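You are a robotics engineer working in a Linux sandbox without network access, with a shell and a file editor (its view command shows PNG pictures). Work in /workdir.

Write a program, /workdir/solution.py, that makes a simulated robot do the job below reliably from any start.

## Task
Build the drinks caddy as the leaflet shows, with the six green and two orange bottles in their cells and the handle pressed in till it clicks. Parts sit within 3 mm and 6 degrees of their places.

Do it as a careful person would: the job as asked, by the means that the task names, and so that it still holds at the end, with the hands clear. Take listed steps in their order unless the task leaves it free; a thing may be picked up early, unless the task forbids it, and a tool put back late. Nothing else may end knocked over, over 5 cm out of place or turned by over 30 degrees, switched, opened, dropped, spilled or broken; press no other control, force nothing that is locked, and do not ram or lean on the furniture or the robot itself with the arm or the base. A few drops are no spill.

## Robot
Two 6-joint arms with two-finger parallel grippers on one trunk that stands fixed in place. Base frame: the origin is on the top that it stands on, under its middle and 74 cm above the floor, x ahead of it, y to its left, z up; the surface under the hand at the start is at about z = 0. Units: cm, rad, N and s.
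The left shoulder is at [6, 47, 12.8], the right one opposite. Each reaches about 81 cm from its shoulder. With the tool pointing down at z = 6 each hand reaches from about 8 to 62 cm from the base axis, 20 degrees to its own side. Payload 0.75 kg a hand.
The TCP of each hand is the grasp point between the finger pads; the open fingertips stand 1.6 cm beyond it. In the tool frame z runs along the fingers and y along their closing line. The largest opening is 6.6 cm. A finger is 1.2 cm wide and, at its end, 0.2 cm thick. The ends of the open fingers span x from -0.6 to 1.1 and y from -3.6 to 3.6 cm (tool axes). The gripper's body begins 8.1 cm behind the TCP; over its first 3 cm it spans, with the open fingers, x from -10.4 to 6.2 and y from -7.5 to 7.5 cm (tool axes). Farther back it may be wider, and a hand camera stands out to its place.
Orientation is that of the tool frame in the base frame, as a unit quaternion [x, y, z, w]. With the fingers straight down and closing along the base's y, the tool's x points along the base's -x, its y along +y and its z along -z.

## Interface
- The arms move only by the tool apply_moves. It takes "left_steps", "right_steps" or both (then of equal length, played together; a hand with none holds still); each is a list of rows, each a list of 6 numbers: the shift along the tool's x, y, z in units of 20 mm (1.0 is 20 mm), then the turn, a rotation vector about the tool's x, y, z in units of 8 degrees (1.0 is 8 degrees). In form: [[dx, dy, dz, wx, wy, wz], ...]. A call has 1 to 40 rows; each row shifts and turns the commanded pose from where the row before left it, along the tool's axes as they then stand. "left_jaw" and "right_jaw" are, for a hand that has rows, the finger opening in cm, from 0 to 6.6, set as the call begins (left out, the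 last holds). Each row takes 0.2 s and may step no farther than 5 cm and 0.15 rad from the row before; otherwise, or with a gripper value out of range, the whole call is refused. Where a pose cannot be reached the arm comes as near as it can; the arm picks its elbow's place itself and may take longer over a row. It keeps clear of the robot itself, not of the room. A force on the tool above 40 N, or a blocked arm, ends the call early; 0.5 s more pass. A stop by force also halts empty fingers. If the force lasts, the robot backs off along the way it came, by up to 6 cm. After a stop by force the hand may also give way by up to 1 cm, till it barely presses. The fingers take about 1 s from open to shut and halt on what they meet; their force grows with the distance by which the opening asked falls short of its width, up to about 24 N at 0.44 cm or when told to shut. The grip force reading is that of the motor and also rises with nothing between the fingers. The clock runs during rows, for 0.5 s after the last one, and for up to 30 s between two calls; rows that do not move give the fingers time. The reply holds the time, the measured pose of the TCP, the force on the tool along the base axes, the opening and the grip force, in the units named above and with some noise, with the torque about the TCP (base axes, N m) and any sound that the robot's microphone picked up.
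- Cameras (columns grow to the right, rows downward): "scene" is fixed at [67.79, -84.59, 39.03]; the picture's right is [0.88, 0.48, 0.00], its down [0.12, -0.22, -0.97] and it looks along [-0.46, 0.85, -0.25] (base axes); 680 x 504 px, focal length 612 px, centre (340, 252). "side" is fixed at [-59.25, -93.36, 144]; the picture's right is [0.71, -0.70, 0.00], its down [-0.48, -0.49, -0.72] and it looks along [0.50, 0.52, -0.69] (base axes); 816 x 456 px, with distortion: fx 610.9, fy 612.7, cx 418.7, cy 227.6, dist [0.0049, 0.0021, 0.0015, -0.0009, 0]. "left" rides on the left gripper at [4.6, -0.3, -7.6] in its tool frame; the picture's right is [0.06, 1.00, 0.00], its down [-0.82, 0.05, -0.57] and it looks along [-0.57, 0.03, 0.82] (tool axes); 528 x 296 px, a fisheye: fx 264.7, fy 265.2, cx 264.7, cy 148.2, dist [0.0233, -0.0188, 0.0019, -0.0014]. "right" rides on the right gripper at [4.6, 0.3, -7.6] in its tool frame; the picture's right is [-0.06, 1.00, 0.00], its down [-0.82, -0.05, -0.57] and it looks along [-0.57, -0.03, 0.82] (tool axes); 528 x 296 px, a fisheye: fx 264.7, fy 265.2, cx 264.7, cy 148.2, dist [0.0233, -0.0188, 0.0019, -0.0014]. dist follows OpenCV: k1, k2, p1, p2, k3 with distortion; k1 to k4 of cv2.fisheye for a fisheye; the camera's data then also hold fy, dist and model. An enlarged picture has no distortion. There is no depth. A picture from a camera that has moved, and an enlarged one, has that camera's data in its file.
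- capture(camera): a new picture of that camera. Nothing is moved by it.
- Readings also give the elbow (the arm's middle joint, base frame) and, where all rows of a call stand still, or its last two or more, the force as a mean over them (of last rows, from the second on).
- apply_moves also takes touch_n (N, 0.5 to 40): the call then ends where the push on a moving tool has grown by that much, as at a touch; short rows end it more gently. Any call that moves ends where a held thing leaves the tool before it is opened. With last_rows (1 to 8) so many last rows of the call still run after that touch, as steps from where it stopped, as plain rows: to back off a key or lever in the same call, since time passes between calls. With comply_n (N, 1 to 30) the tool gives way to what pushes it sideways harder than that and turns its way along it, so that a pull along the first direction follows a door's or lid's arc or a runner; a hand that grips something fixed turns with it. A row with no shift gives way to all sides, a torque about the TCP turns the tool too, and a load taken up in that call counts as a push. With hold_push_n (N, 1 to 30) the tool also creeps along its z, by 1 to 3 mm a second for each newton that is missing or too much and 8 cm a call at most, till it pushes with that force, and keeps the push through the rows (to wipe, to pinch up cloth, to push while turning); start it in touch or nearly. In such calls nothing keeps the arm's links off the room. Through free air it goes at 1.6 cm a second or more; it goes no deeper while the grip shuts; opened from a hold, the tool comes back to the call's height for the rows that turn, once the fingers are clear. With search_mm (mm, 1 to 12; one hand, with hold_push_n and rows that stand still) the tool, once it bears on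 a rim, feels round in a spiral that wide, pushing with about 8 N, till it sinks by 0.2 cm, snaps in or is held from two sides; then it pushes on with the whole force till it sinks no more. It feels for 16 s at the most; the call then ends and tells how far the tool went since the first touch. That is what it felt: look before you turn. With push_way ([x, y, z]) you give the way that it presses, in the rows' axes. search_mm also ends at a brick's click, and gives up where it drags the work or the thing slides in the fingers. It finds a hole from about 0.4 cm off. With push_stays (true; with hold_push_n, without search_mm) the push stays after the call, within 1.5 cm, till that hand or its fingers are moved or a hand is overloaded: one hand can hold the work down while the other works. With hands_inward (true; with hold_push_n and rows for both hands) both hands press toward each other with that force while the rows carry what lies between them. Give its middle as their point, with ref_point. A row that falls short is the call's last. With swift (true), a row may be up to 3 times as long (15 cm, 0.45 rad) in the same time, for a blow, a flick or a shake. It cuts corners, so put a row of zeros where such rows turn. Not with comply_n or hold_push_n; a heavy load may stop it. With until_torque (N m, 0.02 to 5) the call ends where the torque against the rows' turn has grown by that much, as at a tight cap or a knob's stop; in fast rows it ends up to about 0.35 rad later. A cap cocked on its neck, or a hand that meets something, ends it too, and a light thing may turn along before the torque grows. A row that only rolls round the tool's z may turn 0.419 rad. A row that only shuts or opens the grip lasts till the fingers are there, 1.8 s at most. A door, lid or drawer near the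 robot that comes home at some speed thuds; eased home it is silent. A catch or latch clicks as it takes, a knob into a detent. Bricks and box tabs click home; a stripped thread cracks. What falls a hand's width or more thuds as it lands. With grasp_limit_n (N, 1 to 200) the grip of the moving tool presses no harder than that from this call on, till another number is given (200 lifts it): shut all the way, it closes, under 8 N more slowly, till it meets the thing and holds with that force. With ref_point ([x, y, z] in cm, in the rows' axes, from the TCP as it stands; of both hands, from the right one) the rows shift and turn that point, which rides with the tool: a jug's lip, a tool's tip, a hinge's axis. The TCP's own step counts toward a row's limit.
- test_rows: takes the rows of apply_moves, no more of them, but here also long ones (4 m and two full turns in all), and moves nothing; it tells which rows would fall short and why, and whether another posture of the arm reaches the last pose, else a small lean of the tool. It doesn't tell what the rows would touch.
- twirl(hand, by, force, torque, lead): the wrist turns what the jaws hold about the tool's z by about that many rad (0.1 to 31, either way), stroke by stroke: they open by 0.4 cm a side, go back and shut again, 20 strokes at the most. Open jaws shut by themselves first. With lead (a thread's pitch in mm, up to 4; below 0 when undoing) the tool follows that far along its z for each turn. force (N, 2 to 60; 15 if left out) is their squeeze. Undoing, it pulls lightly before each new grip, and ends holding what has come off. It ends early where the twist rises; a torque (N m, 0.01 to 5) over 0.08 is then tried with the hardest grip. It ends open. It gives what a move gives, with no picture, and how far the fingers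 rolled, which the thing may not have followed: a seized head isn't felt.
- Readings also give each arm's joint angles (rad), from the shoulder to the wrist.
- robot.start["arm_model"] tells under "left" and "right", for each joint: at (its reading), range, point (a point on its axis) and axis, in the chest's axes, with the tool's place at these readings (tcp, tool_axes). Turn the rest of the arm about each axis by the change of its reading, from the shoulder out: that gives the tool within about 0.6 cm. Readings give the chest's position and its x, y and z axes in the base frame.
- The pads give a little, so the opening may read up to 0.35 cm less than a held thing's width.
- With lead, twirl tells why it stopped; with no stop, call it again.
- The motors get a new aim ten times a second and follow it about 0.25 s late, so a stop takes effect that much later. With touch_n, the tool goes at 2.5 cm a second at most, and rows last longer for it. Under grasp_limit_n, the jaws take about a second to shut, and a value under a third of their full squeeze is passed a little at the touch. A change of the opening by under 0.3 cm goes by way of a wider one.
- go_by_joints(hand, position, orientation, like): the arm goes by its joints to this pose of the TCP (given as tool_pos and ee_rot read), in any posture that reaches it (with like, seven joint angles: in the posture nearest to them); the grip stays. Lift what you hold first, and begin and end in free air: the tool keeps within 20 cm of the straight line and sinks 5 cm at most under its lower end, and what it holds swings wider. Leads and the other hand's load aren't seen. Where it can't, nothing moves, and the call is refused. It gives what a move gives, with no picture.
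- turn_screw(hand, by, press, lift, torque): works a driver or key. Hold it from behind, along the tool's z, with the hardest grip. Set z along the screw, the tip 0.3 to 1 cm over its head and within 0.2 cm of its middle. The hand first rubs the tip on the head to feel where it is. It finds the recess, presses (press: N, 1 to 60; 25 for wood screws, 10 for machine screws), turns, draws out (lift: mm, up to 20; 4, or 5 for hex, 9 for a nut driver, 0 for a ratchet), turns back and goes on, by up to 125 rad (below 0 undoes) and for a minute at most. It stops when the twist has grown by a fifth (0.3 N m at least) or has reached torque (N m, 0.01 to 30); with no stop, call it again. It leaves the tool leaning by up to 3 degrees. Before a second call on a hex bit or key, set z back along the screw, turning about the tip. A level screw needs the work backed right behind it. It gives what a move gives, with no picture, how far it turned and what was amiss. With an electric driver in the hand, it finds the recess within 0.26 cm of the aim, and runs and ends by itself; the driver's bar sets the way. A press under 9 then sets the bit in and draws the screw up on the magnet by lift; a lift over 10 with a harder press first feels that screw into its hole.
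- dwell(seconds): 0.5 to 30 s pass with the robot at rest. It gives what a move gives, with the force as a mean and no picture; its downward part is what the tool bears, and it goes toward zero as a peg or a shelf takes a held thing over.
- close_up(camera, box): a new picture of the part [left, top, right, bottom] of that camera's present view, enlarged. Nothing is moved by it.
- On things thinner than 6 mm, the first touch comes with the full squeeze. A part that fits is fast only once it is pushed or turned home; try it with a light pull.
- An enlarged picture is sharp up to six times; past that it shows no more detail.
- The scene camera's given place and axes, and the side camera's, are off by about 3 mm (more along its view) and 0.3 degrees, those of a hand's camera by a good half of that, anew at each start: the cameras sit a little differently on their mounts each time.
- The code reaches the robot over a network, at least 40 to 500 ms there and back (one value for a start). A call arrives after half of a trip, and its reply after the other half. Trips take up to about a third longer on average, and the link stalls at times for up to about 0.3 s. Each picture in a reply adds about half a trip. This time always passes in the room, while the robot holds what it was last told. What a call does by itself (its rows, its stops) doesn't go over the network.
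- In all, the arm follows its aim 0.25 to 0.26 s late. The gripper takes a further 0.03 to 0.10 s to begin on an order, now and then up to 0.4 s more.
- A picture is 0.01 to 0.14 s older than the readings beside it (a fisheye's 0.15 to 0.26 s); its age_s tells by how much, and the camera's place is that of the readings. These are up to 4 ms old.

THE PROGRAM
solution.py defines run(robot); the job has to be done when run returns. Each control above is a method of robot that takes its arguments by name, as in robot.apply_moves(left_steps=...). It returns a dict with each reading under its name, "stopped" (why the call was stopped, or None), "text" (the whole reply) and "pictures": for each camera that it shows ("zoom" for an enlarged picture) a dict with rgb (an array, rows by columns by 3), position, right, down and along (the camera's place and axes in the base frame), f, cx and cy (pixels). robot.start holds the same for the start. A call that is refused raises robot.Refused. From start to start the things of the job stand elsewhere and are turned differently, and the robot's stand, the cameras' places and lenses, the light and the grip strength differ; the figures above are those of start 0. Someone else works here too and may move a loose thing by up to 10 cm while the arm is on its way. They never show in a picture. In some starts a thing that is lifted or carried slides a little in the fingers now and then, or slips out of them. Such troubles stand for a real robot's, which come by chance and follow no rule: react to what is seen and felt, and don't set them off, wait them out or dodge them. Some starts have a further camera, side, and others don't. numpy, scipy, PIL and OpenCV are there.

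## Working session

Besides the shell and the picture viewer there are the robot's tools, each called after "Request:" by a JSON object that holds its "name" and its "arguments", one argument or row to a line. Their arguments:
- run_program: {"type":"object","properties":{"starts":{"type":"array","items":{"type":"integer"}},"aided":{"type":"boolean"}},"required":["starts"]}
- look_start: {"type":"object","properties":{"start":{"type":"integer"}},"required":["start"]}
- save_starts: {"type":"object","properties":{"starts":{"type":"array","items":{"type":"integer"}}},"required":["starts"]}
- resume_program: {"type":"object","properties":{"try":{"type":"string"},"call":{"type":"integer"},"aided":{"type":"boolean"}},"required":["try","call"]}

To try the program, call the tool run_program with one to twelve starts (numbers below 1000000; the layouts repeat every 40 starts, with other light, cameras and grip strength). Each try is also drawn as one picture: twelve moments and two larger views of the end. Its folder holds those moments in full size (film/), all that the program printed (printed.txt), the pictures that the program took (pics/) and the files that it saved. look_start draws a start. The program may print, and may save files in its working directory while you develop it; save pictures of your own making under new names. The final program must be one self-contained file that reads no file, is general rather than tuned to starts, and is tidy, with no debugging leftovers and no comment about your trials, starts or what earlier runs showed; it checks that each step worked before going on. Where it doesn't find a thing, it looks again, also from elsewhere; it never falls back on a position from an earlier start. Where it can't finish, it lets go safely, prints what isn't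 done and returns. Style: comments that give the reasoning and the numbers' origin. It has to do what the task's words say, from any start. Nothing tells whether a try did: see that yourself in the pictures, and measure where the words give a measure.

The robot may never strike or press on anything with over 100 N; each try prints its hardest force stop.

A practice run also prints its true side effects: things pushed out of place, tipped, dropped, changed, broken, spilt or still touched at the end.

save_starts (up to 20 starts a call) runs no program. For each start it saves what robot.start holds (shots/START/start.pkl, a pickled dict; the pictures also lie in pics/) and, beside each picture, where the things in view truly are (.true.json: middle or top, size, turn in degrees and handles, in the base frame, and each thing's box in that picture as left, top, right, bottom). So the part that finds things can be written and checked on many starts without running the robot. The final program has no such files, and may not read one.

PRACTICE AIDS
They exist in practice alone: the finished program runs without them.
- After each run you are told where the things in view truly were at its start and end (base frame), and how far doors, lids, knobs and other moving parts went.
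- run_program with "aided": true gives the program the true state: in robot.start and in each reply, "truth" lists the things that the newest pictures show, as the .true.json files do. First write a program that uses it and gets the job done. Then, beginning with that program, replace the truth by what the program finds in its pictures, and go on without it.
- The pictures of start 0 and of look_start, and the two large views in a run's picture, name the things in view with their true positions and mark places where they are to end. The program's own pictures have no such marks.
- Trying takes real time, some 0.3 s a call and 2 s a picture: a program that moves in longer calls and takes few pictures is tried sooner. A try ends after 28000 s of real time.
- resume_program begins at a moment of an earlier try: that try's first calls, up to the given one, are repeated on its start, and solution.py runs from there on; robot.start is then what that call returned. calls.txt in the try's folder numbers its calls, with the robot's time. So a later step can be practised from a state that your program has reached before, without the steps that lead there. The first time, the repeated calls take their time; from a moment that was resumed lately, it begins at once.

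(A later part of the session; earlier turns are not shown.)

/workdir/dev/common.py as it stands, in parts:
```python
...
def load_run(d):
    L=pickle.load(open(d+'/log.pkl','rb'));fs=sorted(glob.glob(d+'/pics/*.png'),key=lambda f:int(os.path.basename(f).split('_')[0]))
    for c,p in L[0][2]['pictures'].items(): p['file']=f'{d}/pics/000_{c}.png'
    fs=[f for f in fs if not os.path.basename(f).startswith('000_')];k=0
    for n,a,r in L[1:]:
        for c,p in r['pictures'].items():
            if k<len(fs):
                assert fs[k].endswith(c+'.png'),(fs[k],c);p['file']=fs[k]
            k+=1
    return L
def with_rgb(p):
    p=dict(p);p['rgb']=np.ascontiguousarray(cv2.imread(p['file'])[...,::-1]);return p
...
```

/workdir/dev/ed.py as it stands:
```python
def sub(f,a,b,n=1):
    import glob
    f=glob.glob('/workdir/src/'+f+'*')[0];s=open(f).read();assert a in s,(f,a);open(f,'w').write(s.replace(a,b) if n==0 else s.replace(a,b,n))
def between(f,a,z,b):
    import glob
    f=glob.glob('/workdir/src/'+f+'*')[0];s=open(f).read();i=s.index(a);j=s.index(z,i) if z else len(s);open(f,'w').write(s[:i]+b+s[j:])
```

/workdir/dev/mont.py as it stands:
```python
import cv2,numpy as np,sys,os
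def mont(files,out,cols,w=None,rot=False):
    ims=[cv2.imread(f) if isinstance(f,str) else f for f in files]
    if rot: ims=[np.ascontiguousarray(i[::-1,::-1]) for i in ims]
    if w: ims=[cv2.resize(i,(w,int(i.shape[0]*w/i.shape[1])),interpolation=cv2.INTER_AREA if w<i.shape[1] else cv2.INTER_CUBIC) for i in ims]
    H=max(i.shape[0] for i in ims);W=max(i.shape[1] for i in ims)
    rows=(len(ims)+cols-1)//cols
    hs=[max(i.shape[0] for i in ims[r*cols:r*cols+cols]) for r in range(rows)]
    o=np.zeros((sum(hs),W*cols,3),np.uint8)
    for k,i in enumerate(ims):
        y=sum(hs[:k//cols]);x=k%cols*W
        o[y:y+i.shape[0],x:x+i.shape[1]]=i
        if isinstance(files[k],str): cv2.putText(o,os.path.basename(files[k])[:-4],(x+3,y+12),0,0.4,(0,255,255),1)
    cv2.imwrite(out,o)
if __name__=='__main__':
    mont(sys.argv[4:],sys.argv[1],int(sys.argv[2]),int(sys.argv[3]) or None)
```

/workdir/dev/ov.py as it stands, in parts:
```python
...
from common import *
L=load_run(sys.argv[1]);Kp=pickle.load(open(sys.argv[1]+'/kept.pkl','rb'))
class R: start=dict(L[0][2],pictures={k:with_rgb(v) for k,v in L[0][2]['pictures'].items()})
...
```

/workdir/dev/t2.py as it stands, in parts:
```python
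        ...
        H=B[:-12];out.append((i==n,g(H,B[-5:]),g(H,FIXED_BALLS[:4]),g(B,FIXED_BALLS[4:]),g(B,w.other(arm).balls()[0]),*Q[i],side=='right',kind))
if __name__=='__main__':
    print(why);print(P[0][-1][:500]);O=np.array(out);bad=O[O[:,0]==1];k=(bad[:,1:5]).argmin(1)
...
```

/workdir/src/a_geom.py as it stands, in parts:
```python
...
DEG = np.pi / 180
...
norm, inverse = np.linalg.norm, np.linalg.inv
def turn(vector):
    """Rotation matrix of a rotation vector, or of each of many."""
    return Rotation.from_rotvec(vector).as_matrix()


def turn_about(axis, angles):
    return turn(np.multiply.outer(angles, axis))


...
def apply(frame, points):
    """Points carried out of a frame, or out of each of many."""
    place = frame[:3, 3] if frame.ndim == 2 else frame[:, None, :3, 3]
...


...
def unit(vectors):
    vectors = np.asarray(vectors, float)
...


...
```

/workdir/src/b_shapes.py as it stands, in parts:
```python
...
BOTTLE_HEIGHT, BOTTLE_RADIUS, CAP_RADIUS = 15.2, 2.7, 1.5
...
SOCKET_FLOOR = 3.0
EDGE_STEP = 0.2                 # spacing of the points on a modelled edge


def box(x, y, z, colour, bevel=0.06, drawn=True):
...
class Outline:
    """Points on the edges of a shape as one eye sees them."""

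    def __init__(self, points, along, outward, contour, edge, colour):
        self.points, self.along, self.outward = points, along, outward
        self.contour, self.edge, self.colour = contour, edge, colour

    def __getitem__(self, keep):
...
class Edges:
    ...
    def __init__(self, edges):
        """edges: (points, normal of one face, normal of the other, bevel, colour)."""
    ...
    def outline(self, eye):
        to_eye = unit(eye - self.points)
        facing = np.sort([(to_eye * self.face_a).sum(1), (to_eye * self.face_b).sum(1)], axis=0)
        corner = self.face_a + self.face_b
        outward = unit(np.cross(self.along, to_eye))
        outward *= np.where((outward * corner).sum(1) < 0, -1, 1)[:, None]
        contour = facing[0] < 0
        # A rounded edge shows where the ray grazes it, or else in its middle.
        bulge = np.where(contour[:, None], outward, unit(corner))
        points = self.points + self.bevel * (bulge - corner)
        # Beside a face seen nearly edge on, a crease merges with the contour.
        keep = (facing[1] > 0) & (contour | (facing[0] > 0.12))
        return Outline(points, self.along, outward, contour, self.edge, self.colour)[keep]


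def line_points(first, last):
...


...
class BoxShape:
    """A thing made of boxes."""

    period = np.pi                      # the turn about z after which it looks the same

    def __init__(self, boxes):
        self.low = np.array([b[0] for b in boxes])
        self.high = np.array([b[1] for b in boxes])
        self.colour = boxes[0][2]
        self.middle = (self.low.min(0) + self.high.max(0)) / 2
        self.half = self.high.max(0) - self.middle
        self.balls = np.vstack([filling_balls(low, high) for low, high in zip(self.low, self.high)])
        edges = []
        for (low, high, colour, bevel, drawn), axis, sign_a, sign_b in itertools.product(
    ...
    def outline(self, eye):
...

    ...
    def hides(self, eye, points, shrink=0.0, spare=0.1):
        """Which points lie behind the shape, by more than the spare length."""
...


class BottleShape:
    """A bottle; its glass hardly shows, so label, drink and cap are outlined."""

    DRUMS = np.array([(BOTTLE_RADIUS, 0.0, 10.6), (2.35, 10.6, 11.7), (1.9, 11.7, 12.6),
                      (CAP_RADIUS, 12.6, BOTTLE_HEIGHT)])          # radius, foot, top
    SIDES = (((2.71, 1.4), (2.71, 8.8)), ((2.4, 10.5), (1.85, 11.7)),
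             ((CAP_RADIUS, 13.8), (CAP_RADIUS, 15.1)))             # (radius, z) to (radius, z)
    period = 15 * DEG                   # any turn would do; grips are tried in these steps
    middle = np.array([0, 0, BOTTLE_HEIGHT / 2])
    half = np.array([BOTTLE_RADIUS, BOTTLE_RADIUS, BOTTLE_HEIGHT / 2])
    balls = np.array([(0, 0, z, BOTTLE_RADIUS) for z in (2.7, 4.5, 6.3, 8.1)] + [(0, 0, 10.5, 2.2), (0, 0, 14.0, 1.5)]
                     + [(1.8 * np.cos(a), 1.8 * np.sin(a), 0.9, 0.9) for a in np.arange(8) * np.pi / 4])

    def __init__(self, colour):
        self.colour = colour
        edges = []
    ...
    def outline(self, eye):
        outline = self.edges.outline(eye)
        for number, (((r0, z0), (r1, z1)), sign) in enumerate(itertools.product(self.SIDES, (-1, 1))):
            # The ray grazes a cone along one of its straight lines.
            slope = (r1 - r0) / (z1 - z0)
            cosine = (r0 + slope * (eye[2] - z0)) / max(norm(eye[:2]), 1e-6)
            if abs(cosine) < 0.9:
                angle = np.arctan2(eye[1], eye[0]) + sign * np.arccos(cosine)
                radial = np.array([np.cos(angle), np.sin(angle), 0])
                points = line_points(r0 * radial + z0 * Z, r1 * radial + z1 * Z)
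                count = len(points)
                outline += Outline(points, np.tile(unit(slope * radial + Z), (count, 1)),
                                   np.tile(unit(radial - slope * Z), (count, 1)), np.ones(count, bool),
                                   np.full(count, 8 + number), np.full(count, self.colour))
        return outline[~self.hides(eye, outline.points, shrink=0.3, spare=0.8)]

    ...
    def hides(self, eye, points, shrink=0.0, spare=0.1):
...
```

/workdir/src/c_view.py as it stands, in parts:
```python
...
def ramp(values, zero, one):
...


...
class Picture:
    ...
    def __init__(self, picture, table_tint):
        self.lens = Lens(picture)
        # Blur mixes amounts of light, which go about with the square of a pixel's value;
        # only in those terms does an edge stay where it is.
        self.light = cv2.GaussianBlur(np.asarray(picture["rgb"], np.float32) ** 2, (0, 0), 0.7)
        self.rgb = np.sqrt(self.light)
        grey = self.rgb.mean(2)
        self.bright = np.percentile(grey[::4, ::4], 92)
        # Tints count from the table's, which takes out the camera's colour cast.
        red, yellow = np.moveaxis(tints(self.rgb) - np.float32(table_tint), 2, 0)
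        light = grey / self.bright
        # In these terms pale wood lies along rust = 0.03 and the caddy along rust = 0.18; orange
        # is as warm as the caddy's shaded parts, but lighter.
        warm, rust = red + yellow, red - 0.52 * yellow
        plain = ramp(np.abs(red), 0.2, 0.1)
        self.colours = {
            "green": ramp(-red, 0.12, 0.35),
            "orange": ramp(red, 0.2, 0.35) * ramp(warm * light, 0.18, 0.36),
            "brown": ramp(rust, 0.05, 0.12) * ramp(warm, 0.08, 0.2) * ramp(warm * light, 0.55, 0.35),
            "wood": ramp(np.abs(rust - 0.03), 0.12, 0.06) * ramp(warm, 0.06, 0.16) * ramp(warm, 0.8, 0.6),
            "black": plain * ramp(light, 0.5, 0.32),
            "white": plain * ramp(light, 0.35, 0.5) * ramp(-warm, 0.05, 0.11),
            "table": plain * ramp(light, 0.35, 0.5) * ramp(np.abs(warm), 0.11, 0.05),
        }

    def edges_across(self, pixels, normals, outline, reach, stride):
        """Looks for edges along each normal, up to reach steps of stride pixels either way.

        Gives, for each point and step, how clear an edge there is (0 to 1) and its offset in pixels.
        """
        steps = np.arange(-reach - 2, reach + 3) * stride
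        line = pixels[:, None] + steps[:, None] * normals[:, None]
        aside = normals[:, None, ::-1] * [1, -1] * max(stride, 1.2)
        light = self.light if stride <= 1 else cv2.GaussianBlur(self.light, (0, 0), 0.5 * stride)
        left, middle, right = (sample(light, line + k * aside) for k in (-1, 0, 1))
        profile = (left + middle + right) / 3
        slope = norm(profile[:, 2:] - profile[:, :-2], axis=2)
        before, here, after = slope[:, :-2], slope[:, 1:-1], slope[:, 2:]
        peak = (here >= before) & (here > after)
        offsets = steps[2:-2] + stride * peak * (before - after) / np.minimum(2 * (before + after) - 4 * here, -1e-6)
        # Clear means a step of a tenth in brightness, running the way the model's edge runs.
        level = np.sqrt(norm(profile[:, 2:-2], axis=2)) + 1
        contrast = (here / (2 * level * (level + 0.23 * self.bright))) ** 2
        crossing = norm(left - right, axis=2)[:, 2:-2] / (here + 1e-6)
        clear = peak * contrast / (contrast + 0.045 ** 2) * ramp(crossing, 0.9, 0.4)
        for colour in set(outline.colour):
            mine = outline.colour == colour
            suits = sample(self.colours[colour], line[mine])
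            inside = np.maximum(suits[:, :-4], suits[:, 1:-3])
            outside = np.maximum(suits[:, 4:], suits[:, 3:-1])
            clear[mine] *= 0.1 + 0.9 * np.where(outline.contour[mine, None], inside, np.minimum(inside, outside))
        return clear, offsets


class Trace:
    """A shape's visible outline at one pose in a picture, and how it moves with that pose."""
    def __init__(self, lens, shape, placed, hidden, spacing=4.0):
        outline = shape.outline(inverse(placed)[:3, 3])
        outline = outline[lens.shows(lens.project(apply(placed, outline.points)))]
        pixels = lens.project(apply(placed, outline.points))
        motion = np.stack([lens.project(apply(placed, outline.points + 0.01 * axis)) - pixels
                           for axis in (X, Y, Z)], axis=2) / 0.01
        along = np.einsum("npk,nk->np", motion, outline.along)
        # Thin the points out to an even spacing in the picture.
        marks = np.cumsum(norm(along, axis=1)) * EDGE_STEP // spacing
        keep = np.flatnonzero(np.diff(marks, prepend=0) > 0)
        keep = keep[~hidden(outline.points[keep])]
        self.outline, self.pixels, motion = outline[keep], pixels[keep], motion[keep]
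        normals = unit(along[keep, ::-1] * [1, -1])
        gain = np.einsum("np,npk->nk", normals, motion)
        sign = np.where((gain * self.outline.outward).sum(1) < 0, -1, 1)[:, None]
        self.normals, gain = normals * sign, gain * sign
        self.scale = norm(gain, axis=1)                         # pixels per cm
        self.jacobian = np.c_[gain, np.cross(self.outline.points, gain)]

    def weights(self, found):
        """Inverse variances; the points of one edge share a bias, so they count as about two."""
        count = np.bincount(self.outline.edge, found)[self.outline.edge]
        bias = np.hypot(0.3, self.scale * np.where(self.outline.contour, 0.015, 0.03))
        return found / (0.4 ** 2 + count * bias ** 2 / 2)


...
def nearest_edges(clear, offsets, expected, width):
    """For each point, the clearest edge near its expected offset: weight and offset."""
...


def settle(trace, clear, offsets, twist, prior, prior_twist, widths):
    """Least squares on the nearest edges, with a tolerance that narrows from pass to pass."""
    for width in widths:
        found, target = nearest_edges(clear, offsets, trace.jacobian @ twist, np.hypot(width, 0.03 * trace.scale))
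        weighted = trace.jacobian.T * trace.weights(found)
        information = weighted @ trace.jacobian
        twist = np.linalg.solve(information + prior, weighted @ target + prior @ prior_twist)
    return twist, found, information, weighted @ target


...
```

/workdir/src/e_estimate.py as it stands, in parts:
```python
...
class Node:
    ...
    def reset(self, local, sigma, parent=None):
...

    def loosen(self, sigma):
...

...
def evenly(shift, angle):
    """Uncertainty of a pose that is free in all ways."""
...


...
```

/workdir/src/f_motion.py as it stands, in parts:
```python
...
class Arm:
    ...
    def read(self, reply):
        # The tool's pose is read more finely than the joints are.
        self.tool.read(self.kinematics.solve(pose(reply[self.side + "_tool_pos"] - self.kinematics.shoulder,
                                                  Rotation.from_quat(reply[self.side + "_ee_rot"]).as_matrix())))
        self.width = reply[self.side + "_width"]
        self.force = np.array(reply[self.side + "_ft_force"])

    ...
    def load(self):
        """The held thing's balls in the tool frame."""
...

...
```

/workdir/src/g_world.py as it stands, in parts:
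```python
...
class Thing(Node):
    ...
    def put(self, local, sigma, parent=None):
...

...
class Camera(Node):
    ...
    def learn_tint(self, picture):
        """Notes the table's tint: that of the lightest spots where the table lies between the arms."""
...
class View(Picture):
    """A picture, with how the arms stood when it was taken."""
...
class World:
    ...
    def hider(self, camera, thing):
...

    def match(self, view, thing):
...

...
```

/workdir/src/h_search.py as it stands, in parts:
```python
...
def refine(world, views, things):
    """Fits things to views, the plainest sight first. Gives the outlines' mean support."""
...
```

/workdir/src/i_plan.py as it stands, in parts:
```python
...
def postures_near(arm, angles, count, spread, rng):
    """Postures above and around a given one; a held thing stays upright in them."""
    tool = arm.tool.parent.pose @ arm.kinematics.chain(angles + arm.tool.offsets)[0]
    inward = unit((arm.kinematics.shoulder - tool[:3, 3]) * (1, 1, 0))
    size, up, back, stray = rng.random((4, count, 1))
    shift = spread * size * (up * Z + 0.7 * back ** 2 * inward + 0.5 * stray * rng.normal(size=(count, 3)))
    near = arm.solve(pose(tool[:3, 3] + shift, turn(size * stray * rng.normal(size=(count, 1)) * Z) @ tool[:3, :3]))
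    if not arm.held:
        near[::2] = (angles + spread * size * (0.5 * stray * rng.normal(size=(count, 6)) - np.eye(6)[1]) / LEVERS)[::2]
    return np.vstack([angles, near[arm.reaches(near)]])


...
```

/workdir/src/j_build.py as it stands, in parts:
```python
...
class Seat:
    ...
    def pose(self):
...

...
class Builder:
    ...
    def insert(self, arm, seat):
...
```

View /workdir/view/a.png

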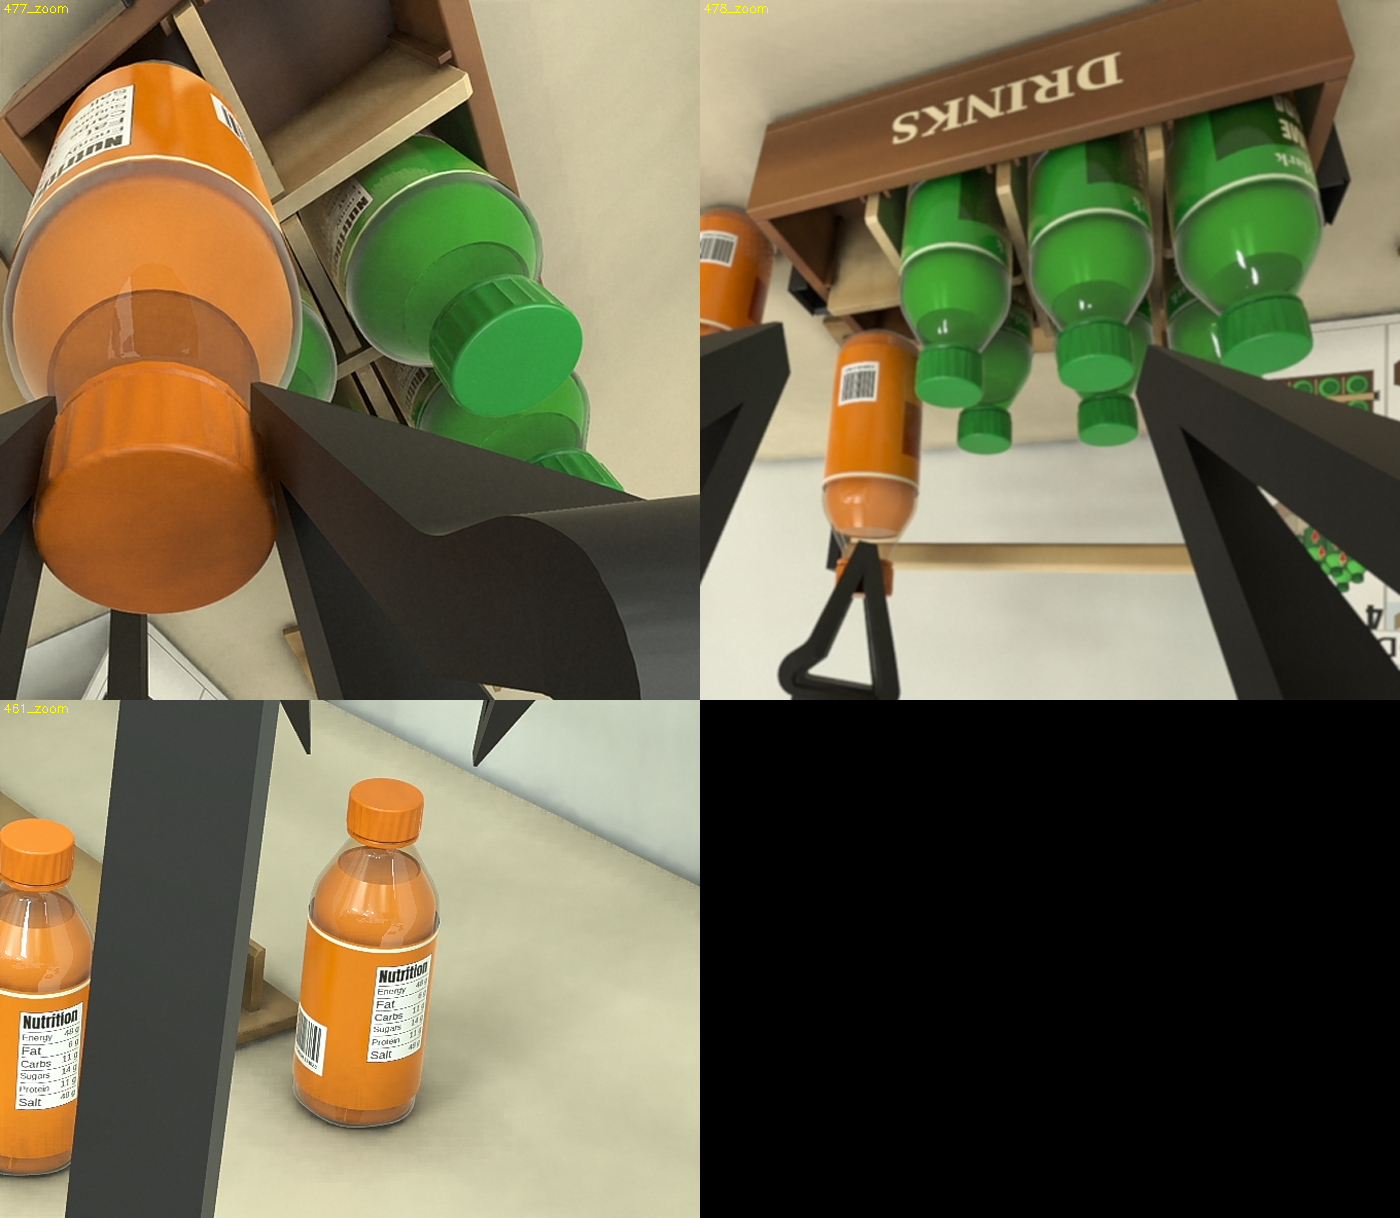

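```bash
cd /workdir && export OMP_NUM_THREADS=1 && cp -r src /tmp/src_013 && cat > /tmp/e.py <<'EOF'
import sys;sys.path.insert(0,'dev')
from ed import *
sub('b_','''EDGE_STEP = 0.2                 # spacing of the points on a modelled edge
''','''EDGE_STEP = 0.2                 # spacing of the points on a modelled edge
CREASE, CONTOUR, STRIPE = range(3)      # between two faces, against the background, a pale printed line
''')
sub('b_','''    def __init__(self, points, along, outward, contour, edge, colour):
        self.points, self.along, self.outward = points, along, outward
        self.contour, self.edge, self.colour = contour, edge, colour
''','''    def __init__(self, points, along, outward, kind, edge, colour):
        self.points, self.along, self.outward = np.broadcast_arrays(points, along, outward)
        self.kind, self.edge, self.colour = (np.broadcast_to(field, len(points)) for field in (kind, edge, colour))
''')
sub('b_','return Outline(points, self.along, outward, contour, self.edge','return Outline(points, self.along, outward, np.where(contour, CONTOUR, CREASE), self.edge')
between('b_','''                count = len(points)
''','''        return outline[~self.hides(eye, outline.points, shrink=0.3''','''                outline += Outline(points, unit(slope * radial + Z), unit(radial - slope * Z),
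                                   CONTOUR, 8 + number, self.colour)
        angles = np.arange(0, 2 * np.pi, EDGE_STEP / BOTTLE_RADIUS)
        radial, along, _ = turn_about(Z, angles).transpose(2, 0, 1)
        points = BOTTLE_RADIUS * radial + self.STRIPE_LEVEL * Z
        outline += Outline(points, along, Z, STRIPE, 14 + angles.astype(int), self.colour)[
            (unit(eye - points) * radial).sum(1) > 0.05]
''')
sub('b_','''    period = 15 * DEG   ''','''    STRIPE_LEVEL = 8.7
    period = 15 * DEG   ''')
sub('c_','''        before, here, after = slope''','''        # A stripe is no step but a narrow peak, plainest in blue.
        stripe = outline.kind[:, None] == STRIPE
        peaks = cv2.morphologyEx(cv2.blur(profile[..., 2], (3, 1)), cv2.MORPH_TOPHAT, np.ones((1, 13)))
        slope = np.where(stripe, 2 * peaks[:, 1:-1], slope)
        before, here, after = slope''')
sub('c_','''            clear[mine] *= 0.1 + 0.9 * np.where(outline.contour[mine, None], inside, np.minimum(inside, outside))
''','''            clear[mine] *= 0.1 + 0.9 * np.choose(outline.kind[mine, None],
                                                 (np.minimum(inside, outside), inside, suits.max(1, keepdims=True)))
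''')
sub('c_','np.where(self.outline.contour, 0.015, 0.03)','np.where(self.outline.kind == CREASE, 0.03, 0.015)')
EOF
python3 /tmp/e.py; cat > dev/bfit.py <<'EOF'
"""bfit.py RUNS: refits the bottle of every recorded check with cameras as recorded; per-edge statistics"""
from common import *
import collections
def events(run):
    L=load_run(run);Kp=pickle.load(open(run+'/kept.pkl','rb'))
    class R: start=dict(L[0][2],pictures={k:with_rgb(v) for k,v in L[0][2]['pictures'].items()})
    w=World(R)
    for n,a,r in L[1:40]:
        if n=='capture': w.cameras[a['camera']].learn_tint(with_rgb(r['pictures'][a['camera']]))
    for st in Kp:
        if st[1]=='state' and 'bottle' in st[2]:
            c=st[0]
            for t,(n,kn,P) in zip(w.things,st[3]): t.put(P if kn else pose((0,0,-999)),evenly(0,0))
            for n,C in st[4].items(): w.cameras[n].reset(C,evenly(.03,.001))
            w.robot_balls=lambda:st[5]
            i=c
            while L[i-1][2]['pictures']: i-=1
            side=[k for k in L[i-1][1] if k.endswith('steps')][0][:-6];tcp=np.array(L[i-1][2][side+'_tool_pos'])+(5*Rotation.from_quat(L[i-1][2][side+'_ee_rot']).as_matrix()[:,2] if 'before' in st[2] else 0)
            b=min(w.greens+w.oranges,key=lambda b:norm(apply(b.pose,14.6*Z)-tcp))
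            P=[with_rgb(list(L[j][2]['pictures'].values())[0]) for j in range(i,c+1)]
            V=[View(p,w.cameras[L[j][1]['camera']],w.arms) for p,j in zip(P,range(i,c+1))]
            yield c,st[2],w,b,V,side,[x for j in range(i,c+1) for x in L[j][2].get('truth',[])]
if __name__=='__main__':
  S=collections.defaultdict(list);U=collections.defaultdict(list)
  for run in sys.argv[1:]:
    for c,what,w,b,V,side,T in events(run):
        P0=b.pose;b.loosen((.3,.3,.3,.02,.02,.001));s=refine(w,V,[b]);U[what].append(s)
        for v in V:
            t=Trace(v.lens,b.shape,inverse(v.camera.pose)@b.pose,w.hider(v.camera,b))
            if len(t.pixels)<20: continue
            cl,of=v.edges_across(t.pixels,t.normals,t.outline,12,1.)
            f,o=nearest_edges(cl,of,0*t.scale,np.hypot(1.5,.1*t.scale));f1,_=nearest_edges(cl,of,0*t.scale,np.hypot(1,.03*t.scale))
            for e,k,ff,oo,sc,g in zip(t.outline.edge,t.outline.kind,f,o,t.scale,f1):
                nm='captop%d'%k if e<4 else 'foot%d'%k if e<8 else ['label','shoulder','capside'][(e-8)//2] if e<14 else 'stripe'
                S[nm,b.name[0],'own' if v.camera.name==side else 'oth' if v.camera.arm else 'fix'].append((ff,oo/sc,g))
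  for nm in sorted({k[0] for k in S}):
    print('%-9s'%nm,end='')
    for k in sorted(k for k in S if k[0]==nm):
        f,o,g=np.array(S[k]).T;m=f@o/f.sum();print(' |%s %s n%d f%.2f/%.2f %+.2f~%.2f'%(k[1],k[2],len(f),f.mean(),g.mean(),m,np.sqrt(f@(o-m)**2/f.sum())),end='')
    print()
  for k in U: print(k,np.sort(U[k]))
  print(T[:2])
EOF
time python3 dev/bfit.py runs/013_start0 runs/013_start1
```

```text
capside   |g fix n258 f0.75/0.60 +0.01~0.05 |g oth n220 f0.61/0.49 +0.01~0.07 |g own n168 f0.67/0.51 +0.00~0.04 |o fix n87 f0.57/0.42 +0.02~0.06 |o oth n75 f0.15/0.11 -0.00~0.10 |o own n118 f0.42/0.28 -0.02~0.05
captop0   |g fix n534 f0.52/0.41 -0.01~0.06 |g oth n129 f0.58/0.46 -0.02~0.06 |g own n565 f0.63/0.46 +0.00~0.04 |o fix n212 f0.43/0.36 +0.01~0.05 |o oth n27 f0.13/0.09 +0.02~0.11 |o own n317 f0.38/0.19 +0.01~0.07
captop1   |g fix n553 f0.69/0.60 -0.01~0.06 |g oth n257 f0.63/0.57 -0.00~0.05 |g own n740 f0.77/0.70 -0.00~0.02 |o fix n175 f0.56/0.48 -0.00~0.05 |o oth n52 f0.15/0.06 -0.02~0.14 |o own n427 f0.54/0.46 +0.00~0.04
foot1     |g fix n1173 f0.61/0.49 +0.01~0.07 |g oth n488 f0.63/0.48 +0.02~0.07 |g own n343 f0.31/0.20 +0.00~0.07 |o fix n458 f0.41/0.33 -0.01~0.08 |o oth n245 f0.32/0.23 -0.03~0.09 |o own n303 f0.42/0.29 +0.01~0.06
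label     |g fix n3364 f0.53/0.45 -0.01~0.06 |g oth n2025 f0.50/0.42 -0.00~0.07 |g own n1124 f0.36/0.24 -0.00~0.07 |o fix n1411 f0.41/0.31 +0.01~0.07 |o oth n669 f0.24/0.17 -0.03~0.10 |o own n697 f0.29/0.21 -0.00~0.07
shoulder  |g fix n601 f0.61/0.43 -0.01~0.08 |g oth n428 f0.69/0.52 -0.01~0.08 |g own n223 f0.55/0.40 -0.02~0.05 |o fix n226 f0.29/0.18 -0.03~0.10 |o oth n131 f0.13/0.07 +0.00~0.13 |o own n104 f0.14/0.10 -0.03~0.05
stripe    |g fix n1958 f0.47/0.41 +0.03~0.07 |g oth n1017 f0.50/0.43 +0.03~0.06 |g own n713 f0.74/0.60 +0.00~0.03 |o fix n763 f0.40/0.35 +0.01~0.07 |o oth n331 f0.26/0.19 +0.04~0.09 |o own n461 f0.58/0.45 +0.00~0.04
before green bottle [0.34 0.35 0.41 0.44 0.46 0.49 0.49 0.5  0.5  0.5  0.53 0.58]
load green bottle [0.31 0.34 0.36 0.38 0.4  0.4  0.41 0.41 0.43 0.43 0.43 0.43 0.44 0.44 0.44 0.44 0.44 0.44 0.45 0.46 0.47 0.47 0.47 0.47 0.48 0.48 0.48 0.49 0.49 0.5  0.51 0.51 0.51
 0.52 0.52 0.52 0.53 0.53 0.53 0.53 0.53 0.54 0.56 0.57 0.57 0.61 0.61 0.62]
before orange bottle [0.31 0.37 0.43 0.45]
load orange bottle [0.21 0.22 0.27 0.32 0.35 0.36 0.36 0.36 0.38 0.38 0.38 0.39 0.41 0.42 0.45 0.46]
[{'name': 'drinks caddy', 'centre': [28.2, 3.6, 3.5], 'size': [29.4, 13.8, 7.0], 'yaw': -88.0, 'tilt': 0, 'foot_top_z': [0.0, 7.0]}, {'name': 'long divider', 'centre': [28.2, 3.7, 4.6], 'size': [24.9, 0.6, 7.0], 'yaw': -88.0, 'tilt': 0, 'foot_top_z': [1.1, 8.1]}]
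real	0m17.004s
user	0m16.697s
sys	0m0.216s
```

```bash
cd /workdir && export OMP_NUM_THREADS=1 && cat > dev/bview.py <<'EOF'
from bfit import *
ims=[]
for c,what,w,b,V,side,T in events(sys.argv[1]):
    if c in map(int,sys.argv[2:]):
        b.loosen((.3,.3,.3,.02,.02,.001));s=refine(w,V,[b])
        for v in V[:3]:
            m=w.match(v,b)
            if not m: continue
            t=Trace(v.lens,b.shape,m.placed,w.hider(v.camera,b))
            cl,of=v.edges_across(t.pixels,t.normals,t.outline,4,1.);f1,_=nearest_edges(cl,of,0*t.scale,np.hypot(1,.03*t.scale))
            im=np.uint8(v.rgb[...,::-1]).copy();k=2
            im[v.colours[b.shape.colour]<.5]//=2
            im=cv2.resize(im,None,fx=k,fy=k)
            for p,f in zip(t.pixels,f1): cv2.circle(im,tuple(np.rint(((p+.5)*k-.5)*16).astype(int)),30,(255,255,0) if f>.5 else (255,0,0) if f>.2 else (255,0,255),-1,cv2.LINE_AA,4)
            lo=np.maximum(t.pixels.min(0)*k-30,0).astype(int);n=int(np.ptp(t.pixels,axis=0).max()*k+60);im=np.ascontiguousarray(np.pad(im,((0,n),(0,n),(0,0)))[lo[1]:lo[1]+n,lo[0]:lo[0]+n]);im=cv2.resize(im,(440,440))
            cv2.putText(im,'%d %.2f %.2f sc%.0f'%(c,m.support,s,np.median(t.scale)),(4,20),0,.6,(0,255,255),2);ims.append(im)
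mont(ims,'view/a.png',3,440)
EOF
python3 dev/bview.py runs/013_start1 416 431 389
```

```text
(no output)
```

View /workdir/view/a.png

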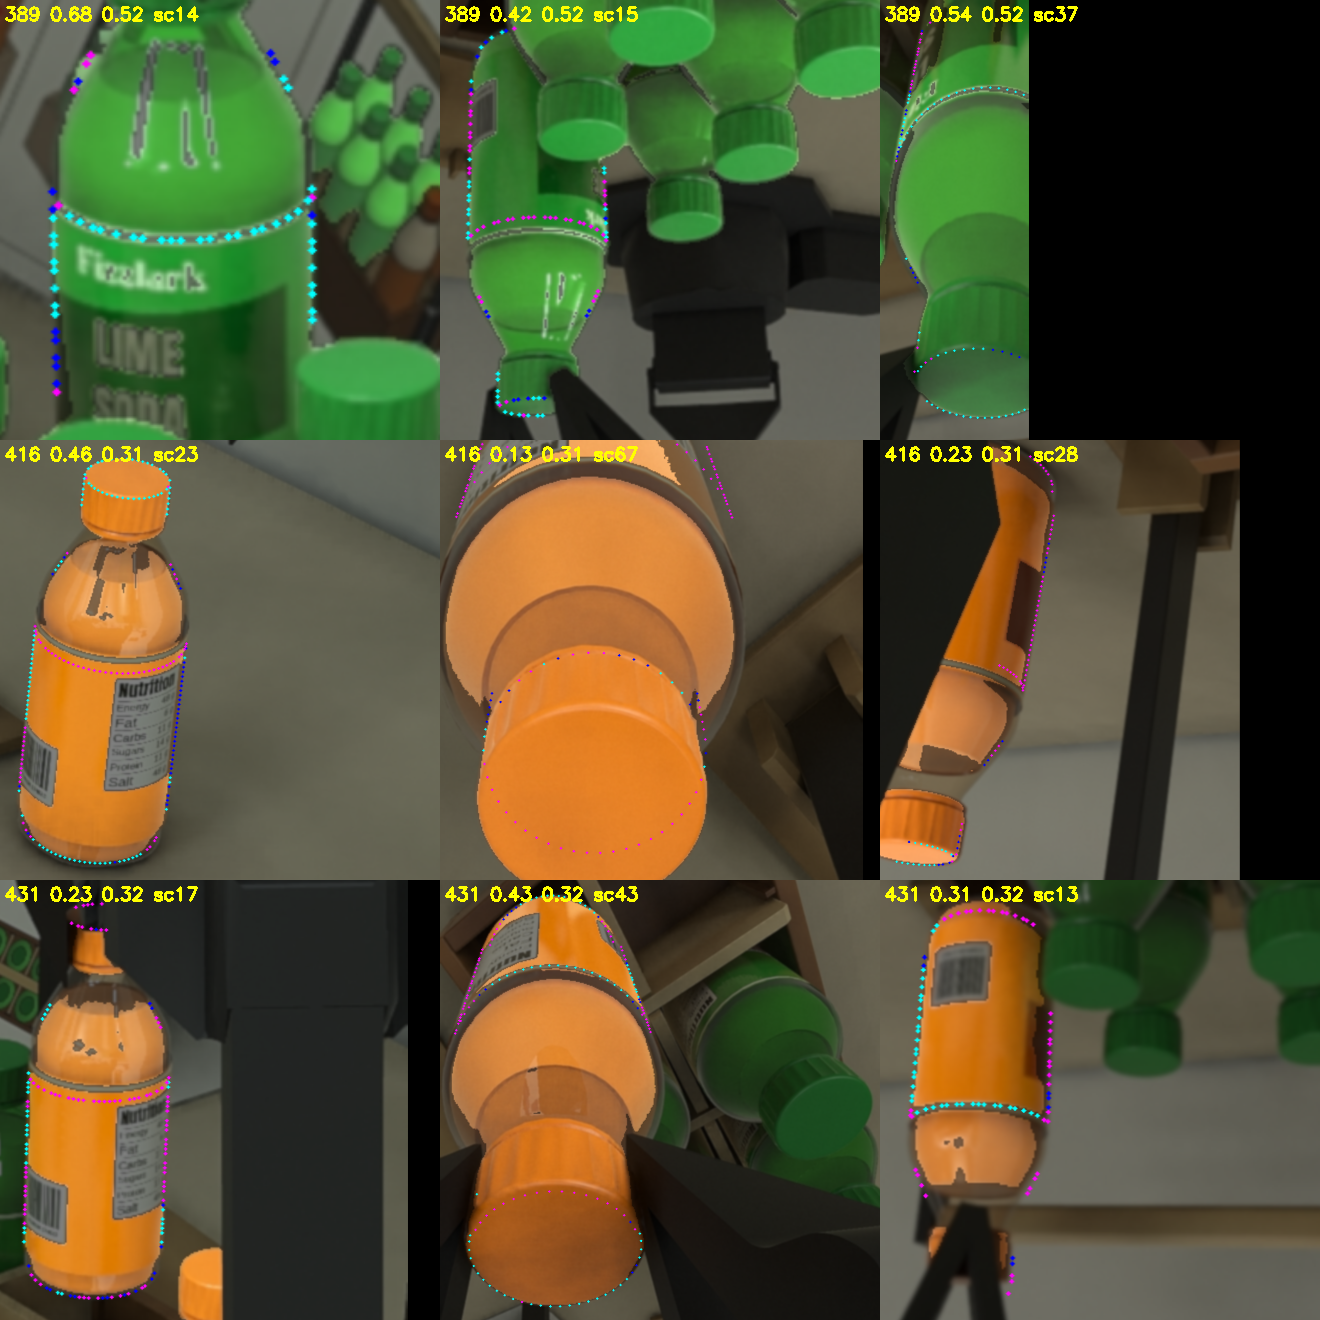

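```bash
cd /workdir && export OMP_NUM_THREADS=1 && sed -i 's/STRIPE_LEVEL = 8.7/STRIPE_LEVEL = 9.3/' src/b_shapes.py && python3 dev/bfit.py runs/013_start0 runs/013_start1 | head -n -1; python3 dev/bview.py runs/013_start1 416 431 389; grep -h -A3 '"name": ".*bottle' shots/{0,1,2}/pics/000_scene.true.json | tr -d ' \n' | cut -c1-600; python3 -c "
import json,glob
print({(t['name'][:12],tuple(t['size'])) for f in glob.glob('shots/*/pics/*.true.json') for t in (lambda j:j if isinstance(j,list) else j.get('things',[]))(json.load(open(f))) if 'bottle' in t['name']})"
```

```text
capside   |g fix n270 f0.81/0.70 +0.01~0.04 |g oth n265 f0.78/0.70 +0.01~0.05 |g own n174 f0.63/0.49 -0.00~0.04 |o fix n114 f0.74/0.61 -0.00~0.05 |o oth n76 f0.54/0.49 +0.00~0.04 |o own n113 f0.32/0.14 -0.03~0.07
captop0   |g fix n578 f0.66/0.53 +0.03~0.05 |g oth n129 f0.68/0.59 +0.01~0.04 |g own n566 f0.61/0.46 -0.00~0.04 |o fix n235 f0.47/0.33 +0.04~0.05 |o oth n29 f0.23/0.14 +0.02~0.10 |o own n308 f0.51/0.32 -0.00~0.06
captop1   |g fix n572 f0.78/0.64 +0.04~0.04 |g oth n252 f0.74/0.63 +0.01~0.05 |g own n736 f0.72/0.64 +0.00~0.03 |o fix n198 f0.62/0.50 +0.03~0.04 |o oth n37 f0.36/0.26 +0.00~0.08 |o own n463 f0.50/0.38 +0.01~0.05
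foot1     |g fix n1141 f0.73/0.61 -0.01~0.06 |g oth n488 f0.76/0.64 -0.02~0.05 |g own n278 f0.35/0.24 +0.00~0.07 |o fix n437 f0.59/0.47 -0.04~0.06 |o oth n265 f0.45/0.35 -0.03~0.06 |o own n222 f0.31/0.21 +0.03~0.07
label     |g fix n3340 f0.58/0.49 -0.01~0.06 |g oth n2016 f0.59/0.52 -0.01~0.05 |g own n1039 f0.35/0.27 -0.02~0.05 |o fix n1364 f0.46/0.37 +0.00~0.06 |o oth n692 f0.35/0.26 -0.03~0.08 |o own n589 f0.39/0.33 -0.01~0.04
shoulder  |g fix n603 f0.61/0.40 +0.05~0.08 |g oth n435 f0.57/0.29 +0.09~0.09 |g own n229 f0.60/0.47 -0.01~0.04 |o fix n226 f0.51/0.42 -0.01~0.05 |o oth n134 f0.25/0.20 -0.01~0.07 |o own n82 f0.17/0.14 -0.01~0.05
stripe    |g fix n1998 f0.80/0.71 -0.03~0.03 |g oth n1035 f0.83/0.77 -0.02~0.02 |g own n709 f0.73/0.62 -0.00~0.04 |o fix n752 f0.85/0.76 -0.02~0.03 |o oth n342 f0.62/0.57 -0.02~0.04 |o own n392 f0.68/0.56 -0.01~0.04
before green bottle [0.36 0.38 0.41 0.46 0.52 0.56 0.57 0.57 0.57 0.6  0.6  0.69]
load green bottle [0.44 0.47 0.47 0.48 0.48 0.48 0.49 0.49 0.5  0.5  0.5  0.51 0.51 0.51 0.53 0.53 0.53 0.53 0.54 0.54 0.54 0.54 0.56 0.57 0.57 0.57 0.58 0.58 0.58 0.58 0.59 0.59 0.59
 0.6  0.61 0.61 0.62 0.62 0.62 0.62 0.63 0.63 0.63 0.63 0.64 0.67 0.68 0.69]
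before orange bottle [0.37 0.38 0.41 0.47]
load orange bottle [0.34 0.39 0.42 0.42 0.42 0.44 0.44 0.45 0.45 0.47 0.47 0.48 0.49 0.5  0.51 0.52]
{"time_s":0.0,"things":[{"name":"drinkscaddy","centre":[30.8,13.7,3.5],"size":[29.4,13.8,7.0],"yaw":104.0,"tilt":0,"foot_top_z":[0.0,7.0],"box":[372,261,462,349]},{"name":"longdivider","centre":[51.1,46.9,4.3],"size":[24.9,0.6,7.0],"yaw":-89.0,"tilt":0,"foot_top_z":[0.8,7.8],"box":[555,239,576,299]},{"name":"shortdivider","centre":[33.1,46.4,4.3],"size":[12.1,0.6,7.0],"yaw":-89.0,"tilt":0,"foot_top_z":[0.8,7.8],"box":[472,236,490,279]},{"name":"shortdivider","centre":[39.1,46.6,4.3],"size":[12.1,0.6,7.0],"yaw":-89.0,"tilt":0,"foot_top_z":[0.8,7.8],"box":[500,239,516,282]},{"name":"shortdivider
{('orange soda ', (5.4, 5.4, 15.2)), ('lime soda bo', (5.4, 5.4, 15.2))}
```

View /workdir/view/a.png

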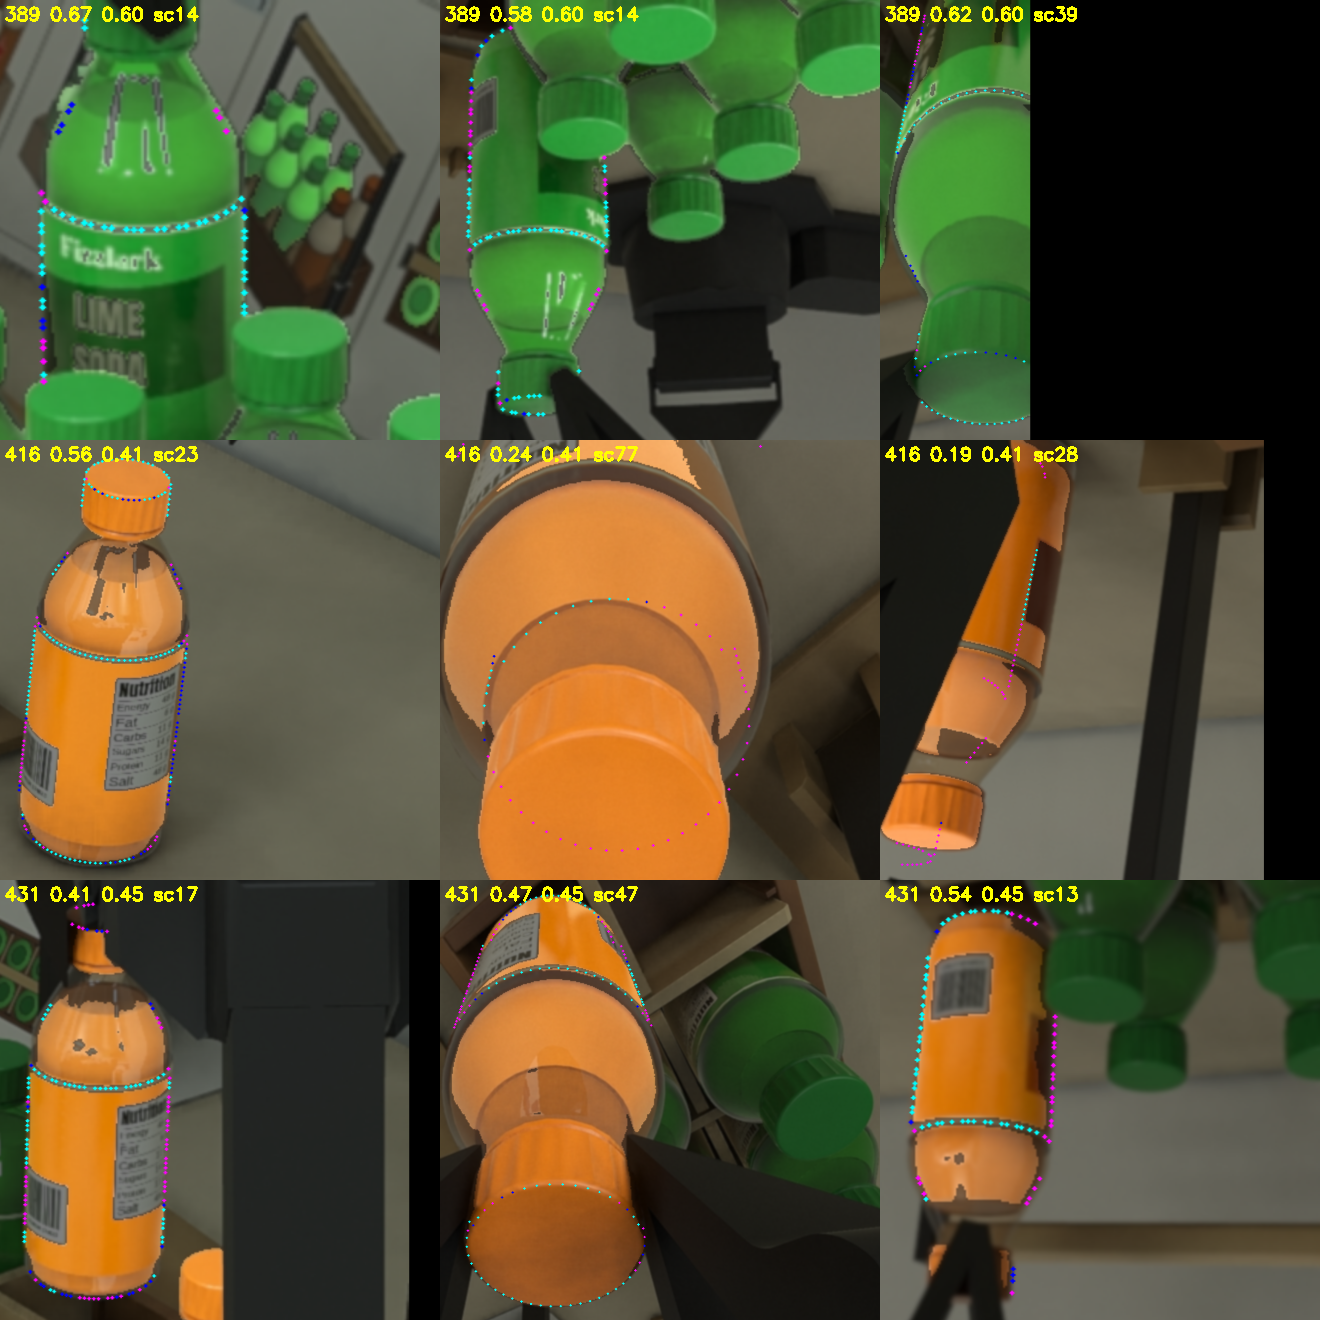

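```bash
cd /workdir && export OMP_NUM_THREADS=1 && cat > /tmp/e.py <<'EOF'
import sys;sys.path.insert(0,'dev')
from ed import *
sub('b_','so label, drink and cap are outlined','so its label, its cap and the foot of the drink are outlined')
between('b_','    SIDES = ','    period = 15 * DEG','''    SIDES = ((BOTTLE_RADIUS, 1.4, 9.1), (CAP_RADIUS, 13.8, 15.1))  # label and cap
    STRIPE_LEVEL = 9.25
    slop = 0.028
''')
sub('b_','''    period = np.pi                      # the turn about z after which it looks the same
''','''    period = np.pi                      # the turn about z after which it looks the same
    slop = 0.015                        # how far an edge may show from where it is modelled
''')
between('b_','        for number, (((r0, z0)','        angles = np.arange(0, 2 * np.pi, EDGE_STEP','''        for number, ((radius, foot, top), sign) in enumerate(itertools.product(self.SIDES, (-1, 1))):
            # The ray grazes a drum along one of its straight lines.
            if radius < 0.9 * norm(eye[:2]):
                radial = turn(sign * np.arccos(radius / norm(eye[:2])) * Z) @ unit(eye * (1, 1, 0))
                points = line_points(radius * radial + foot * Z, radius * radial + top * Z)
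                outline += Outline(points, Z, radial, CONTOUR, 8 + number, self.colour)
''')
sub('c_','''        self.scale = norm(gain, axis=1)                         # pixels per cm
''','''        self.slop = shape.slop * norm(gain, axis=1)             # in pixels
''')
sub('c_','self.scale * np.where(self.outline.kind == CREASE, 0.03, 0.015)','self.slop * np.where(self.outline.kind == CREASE, 2, 1)')
sub('c_','np.hypot(width, 0.03 * trace.scale)','np.hypot(width, 2 * trace.slop)')
sub('c_','"orange": ramp(red, 0.2, 0.35) * ramp(warm * light, 0.18, 0.36),','"orange": np.maximum(ramp(red, 0.2, 0.35) * ramp(warm * light, 0.18, 0.36), ramp(red, 0.5, 0.7)),')
EOF
python3 /tmp/e.py; sed -i 's/t\.scale/(t.slop\/.028)/g; s/np.hypot(1,.03\*/np.hypot(1,.056*/' dev/bfit.py dev/bview.py;  python3 dev/bfit.py runs/013_start0 runs/013_start1 | head -n -1; python3 dev/bview.py runs/013_start1 416 431 369
```

```text
captop0   |g fix n572 f0.70/0.63 +0.01~0.05 |g oth n126 f0.73/0.68 -0.00~0.04 |g own n565 f0.70/0.62 -0.00~0.04 |o fix n226 f0.51/0.44 +0.03~0.04 |o oth n21 f0.40/0.37 +0.03~0.04 |o own n319 f0.56/0.48 +0.00~0.05
captop1   |g fix n572 f0.82/0.75 +0.03~0.03 |g oth n255 f0.82/0.77 +0.03~0.03 |g own n744 f0.85/0.83 +0.00~0.02 |o fix n193 f0.65/0.59 +0.03~0.03 |o oth n37 f0.44/0.38 -0.02~0.06 |o own n453 f0.71/0.66 +0.01~0.03
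foot1     |g fix n1136 f0.78/0.69 -0.01~0.06 |g oth n498 f0.78/0.71 -0.02~0.05 |g own n276 f0.36/0.30 +0.01~0.06 |o fix n451 f0.60/0.50 -0.04~0.06 |o oth n250 f0.49/0.42 -0.04~0.06 |o own n252 f0.54/0.43 +0.03~0.06
label     |g fix n3458 f0.59/0.53 -0.01~0.05 |g oth n2097 f0.60/0.55 -0.01~0.05 |g own n1137 f0.37/0.32 -0.01~0.05 |o fix n1445 f0.46/0.40 +0.01~0.06 |o oth n719 f0.38/0.33 -0.02~0.07 |o own n680 f0.38/0.34 -0.01~0.05
shoulder  |g fix n268 f0.85/0.79 +0.02~0.04 |g oth n265 f0.85/0.80 +0.02~0.04 |g own n168 f0.76/0.69 -0.00~0.04 |o fix n82 f0.84/0.79 +0.02~0.02 |o oth n73 f0.57/0.51 +0.02~0.05 |o own n89 f0.66/0.55 -0.02~0.05
stripe    |g fix n1998 f0.84/0.81 -0.02~0.02 |g oth n1039 f0.87/0.85 -0.01~0.02 |g own n719 f0.83/0.79 -0.01~0.03 |o fix n752 f0.84/0.79 -0.02~0.04 |o oth n338 f0.70/0.66 -0.02~0.04 |o own n427 f0.76/0.69 -0.01~0.03
before green bottle [0.49 0.53 0.55 0.6  0.63 0.64 0.64 0.65 0.67 0.69 0.7  0.77]
load green bottle [0.46 0.49 0.51 0.52 0.53 0.54 0.55 0.55 0.55 0.57 0.58 0.58 0.58 0.58 0.59 0.59 0.59 0.59 0.6  0.6  0.6  0.6  0.61 0.61 0.61 0.62 0.62 0.63 0.64 0.64 0.64 0.64 0.65
 0.65 0.65 0.66 0.66 0.66 0.67 0.67 0.68 0.69 0.69 0.69 0.69 0.73 0.74 0.75]
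before orange bottle [0.42 0.43 0.54 0.54]
load orange bottle [0.39 0.46 0.47 0.47 0.5  0.53 0.53 0.53 0.54 0.55 0.55 0.56 0.56 0.56 0.57 0.58]
```

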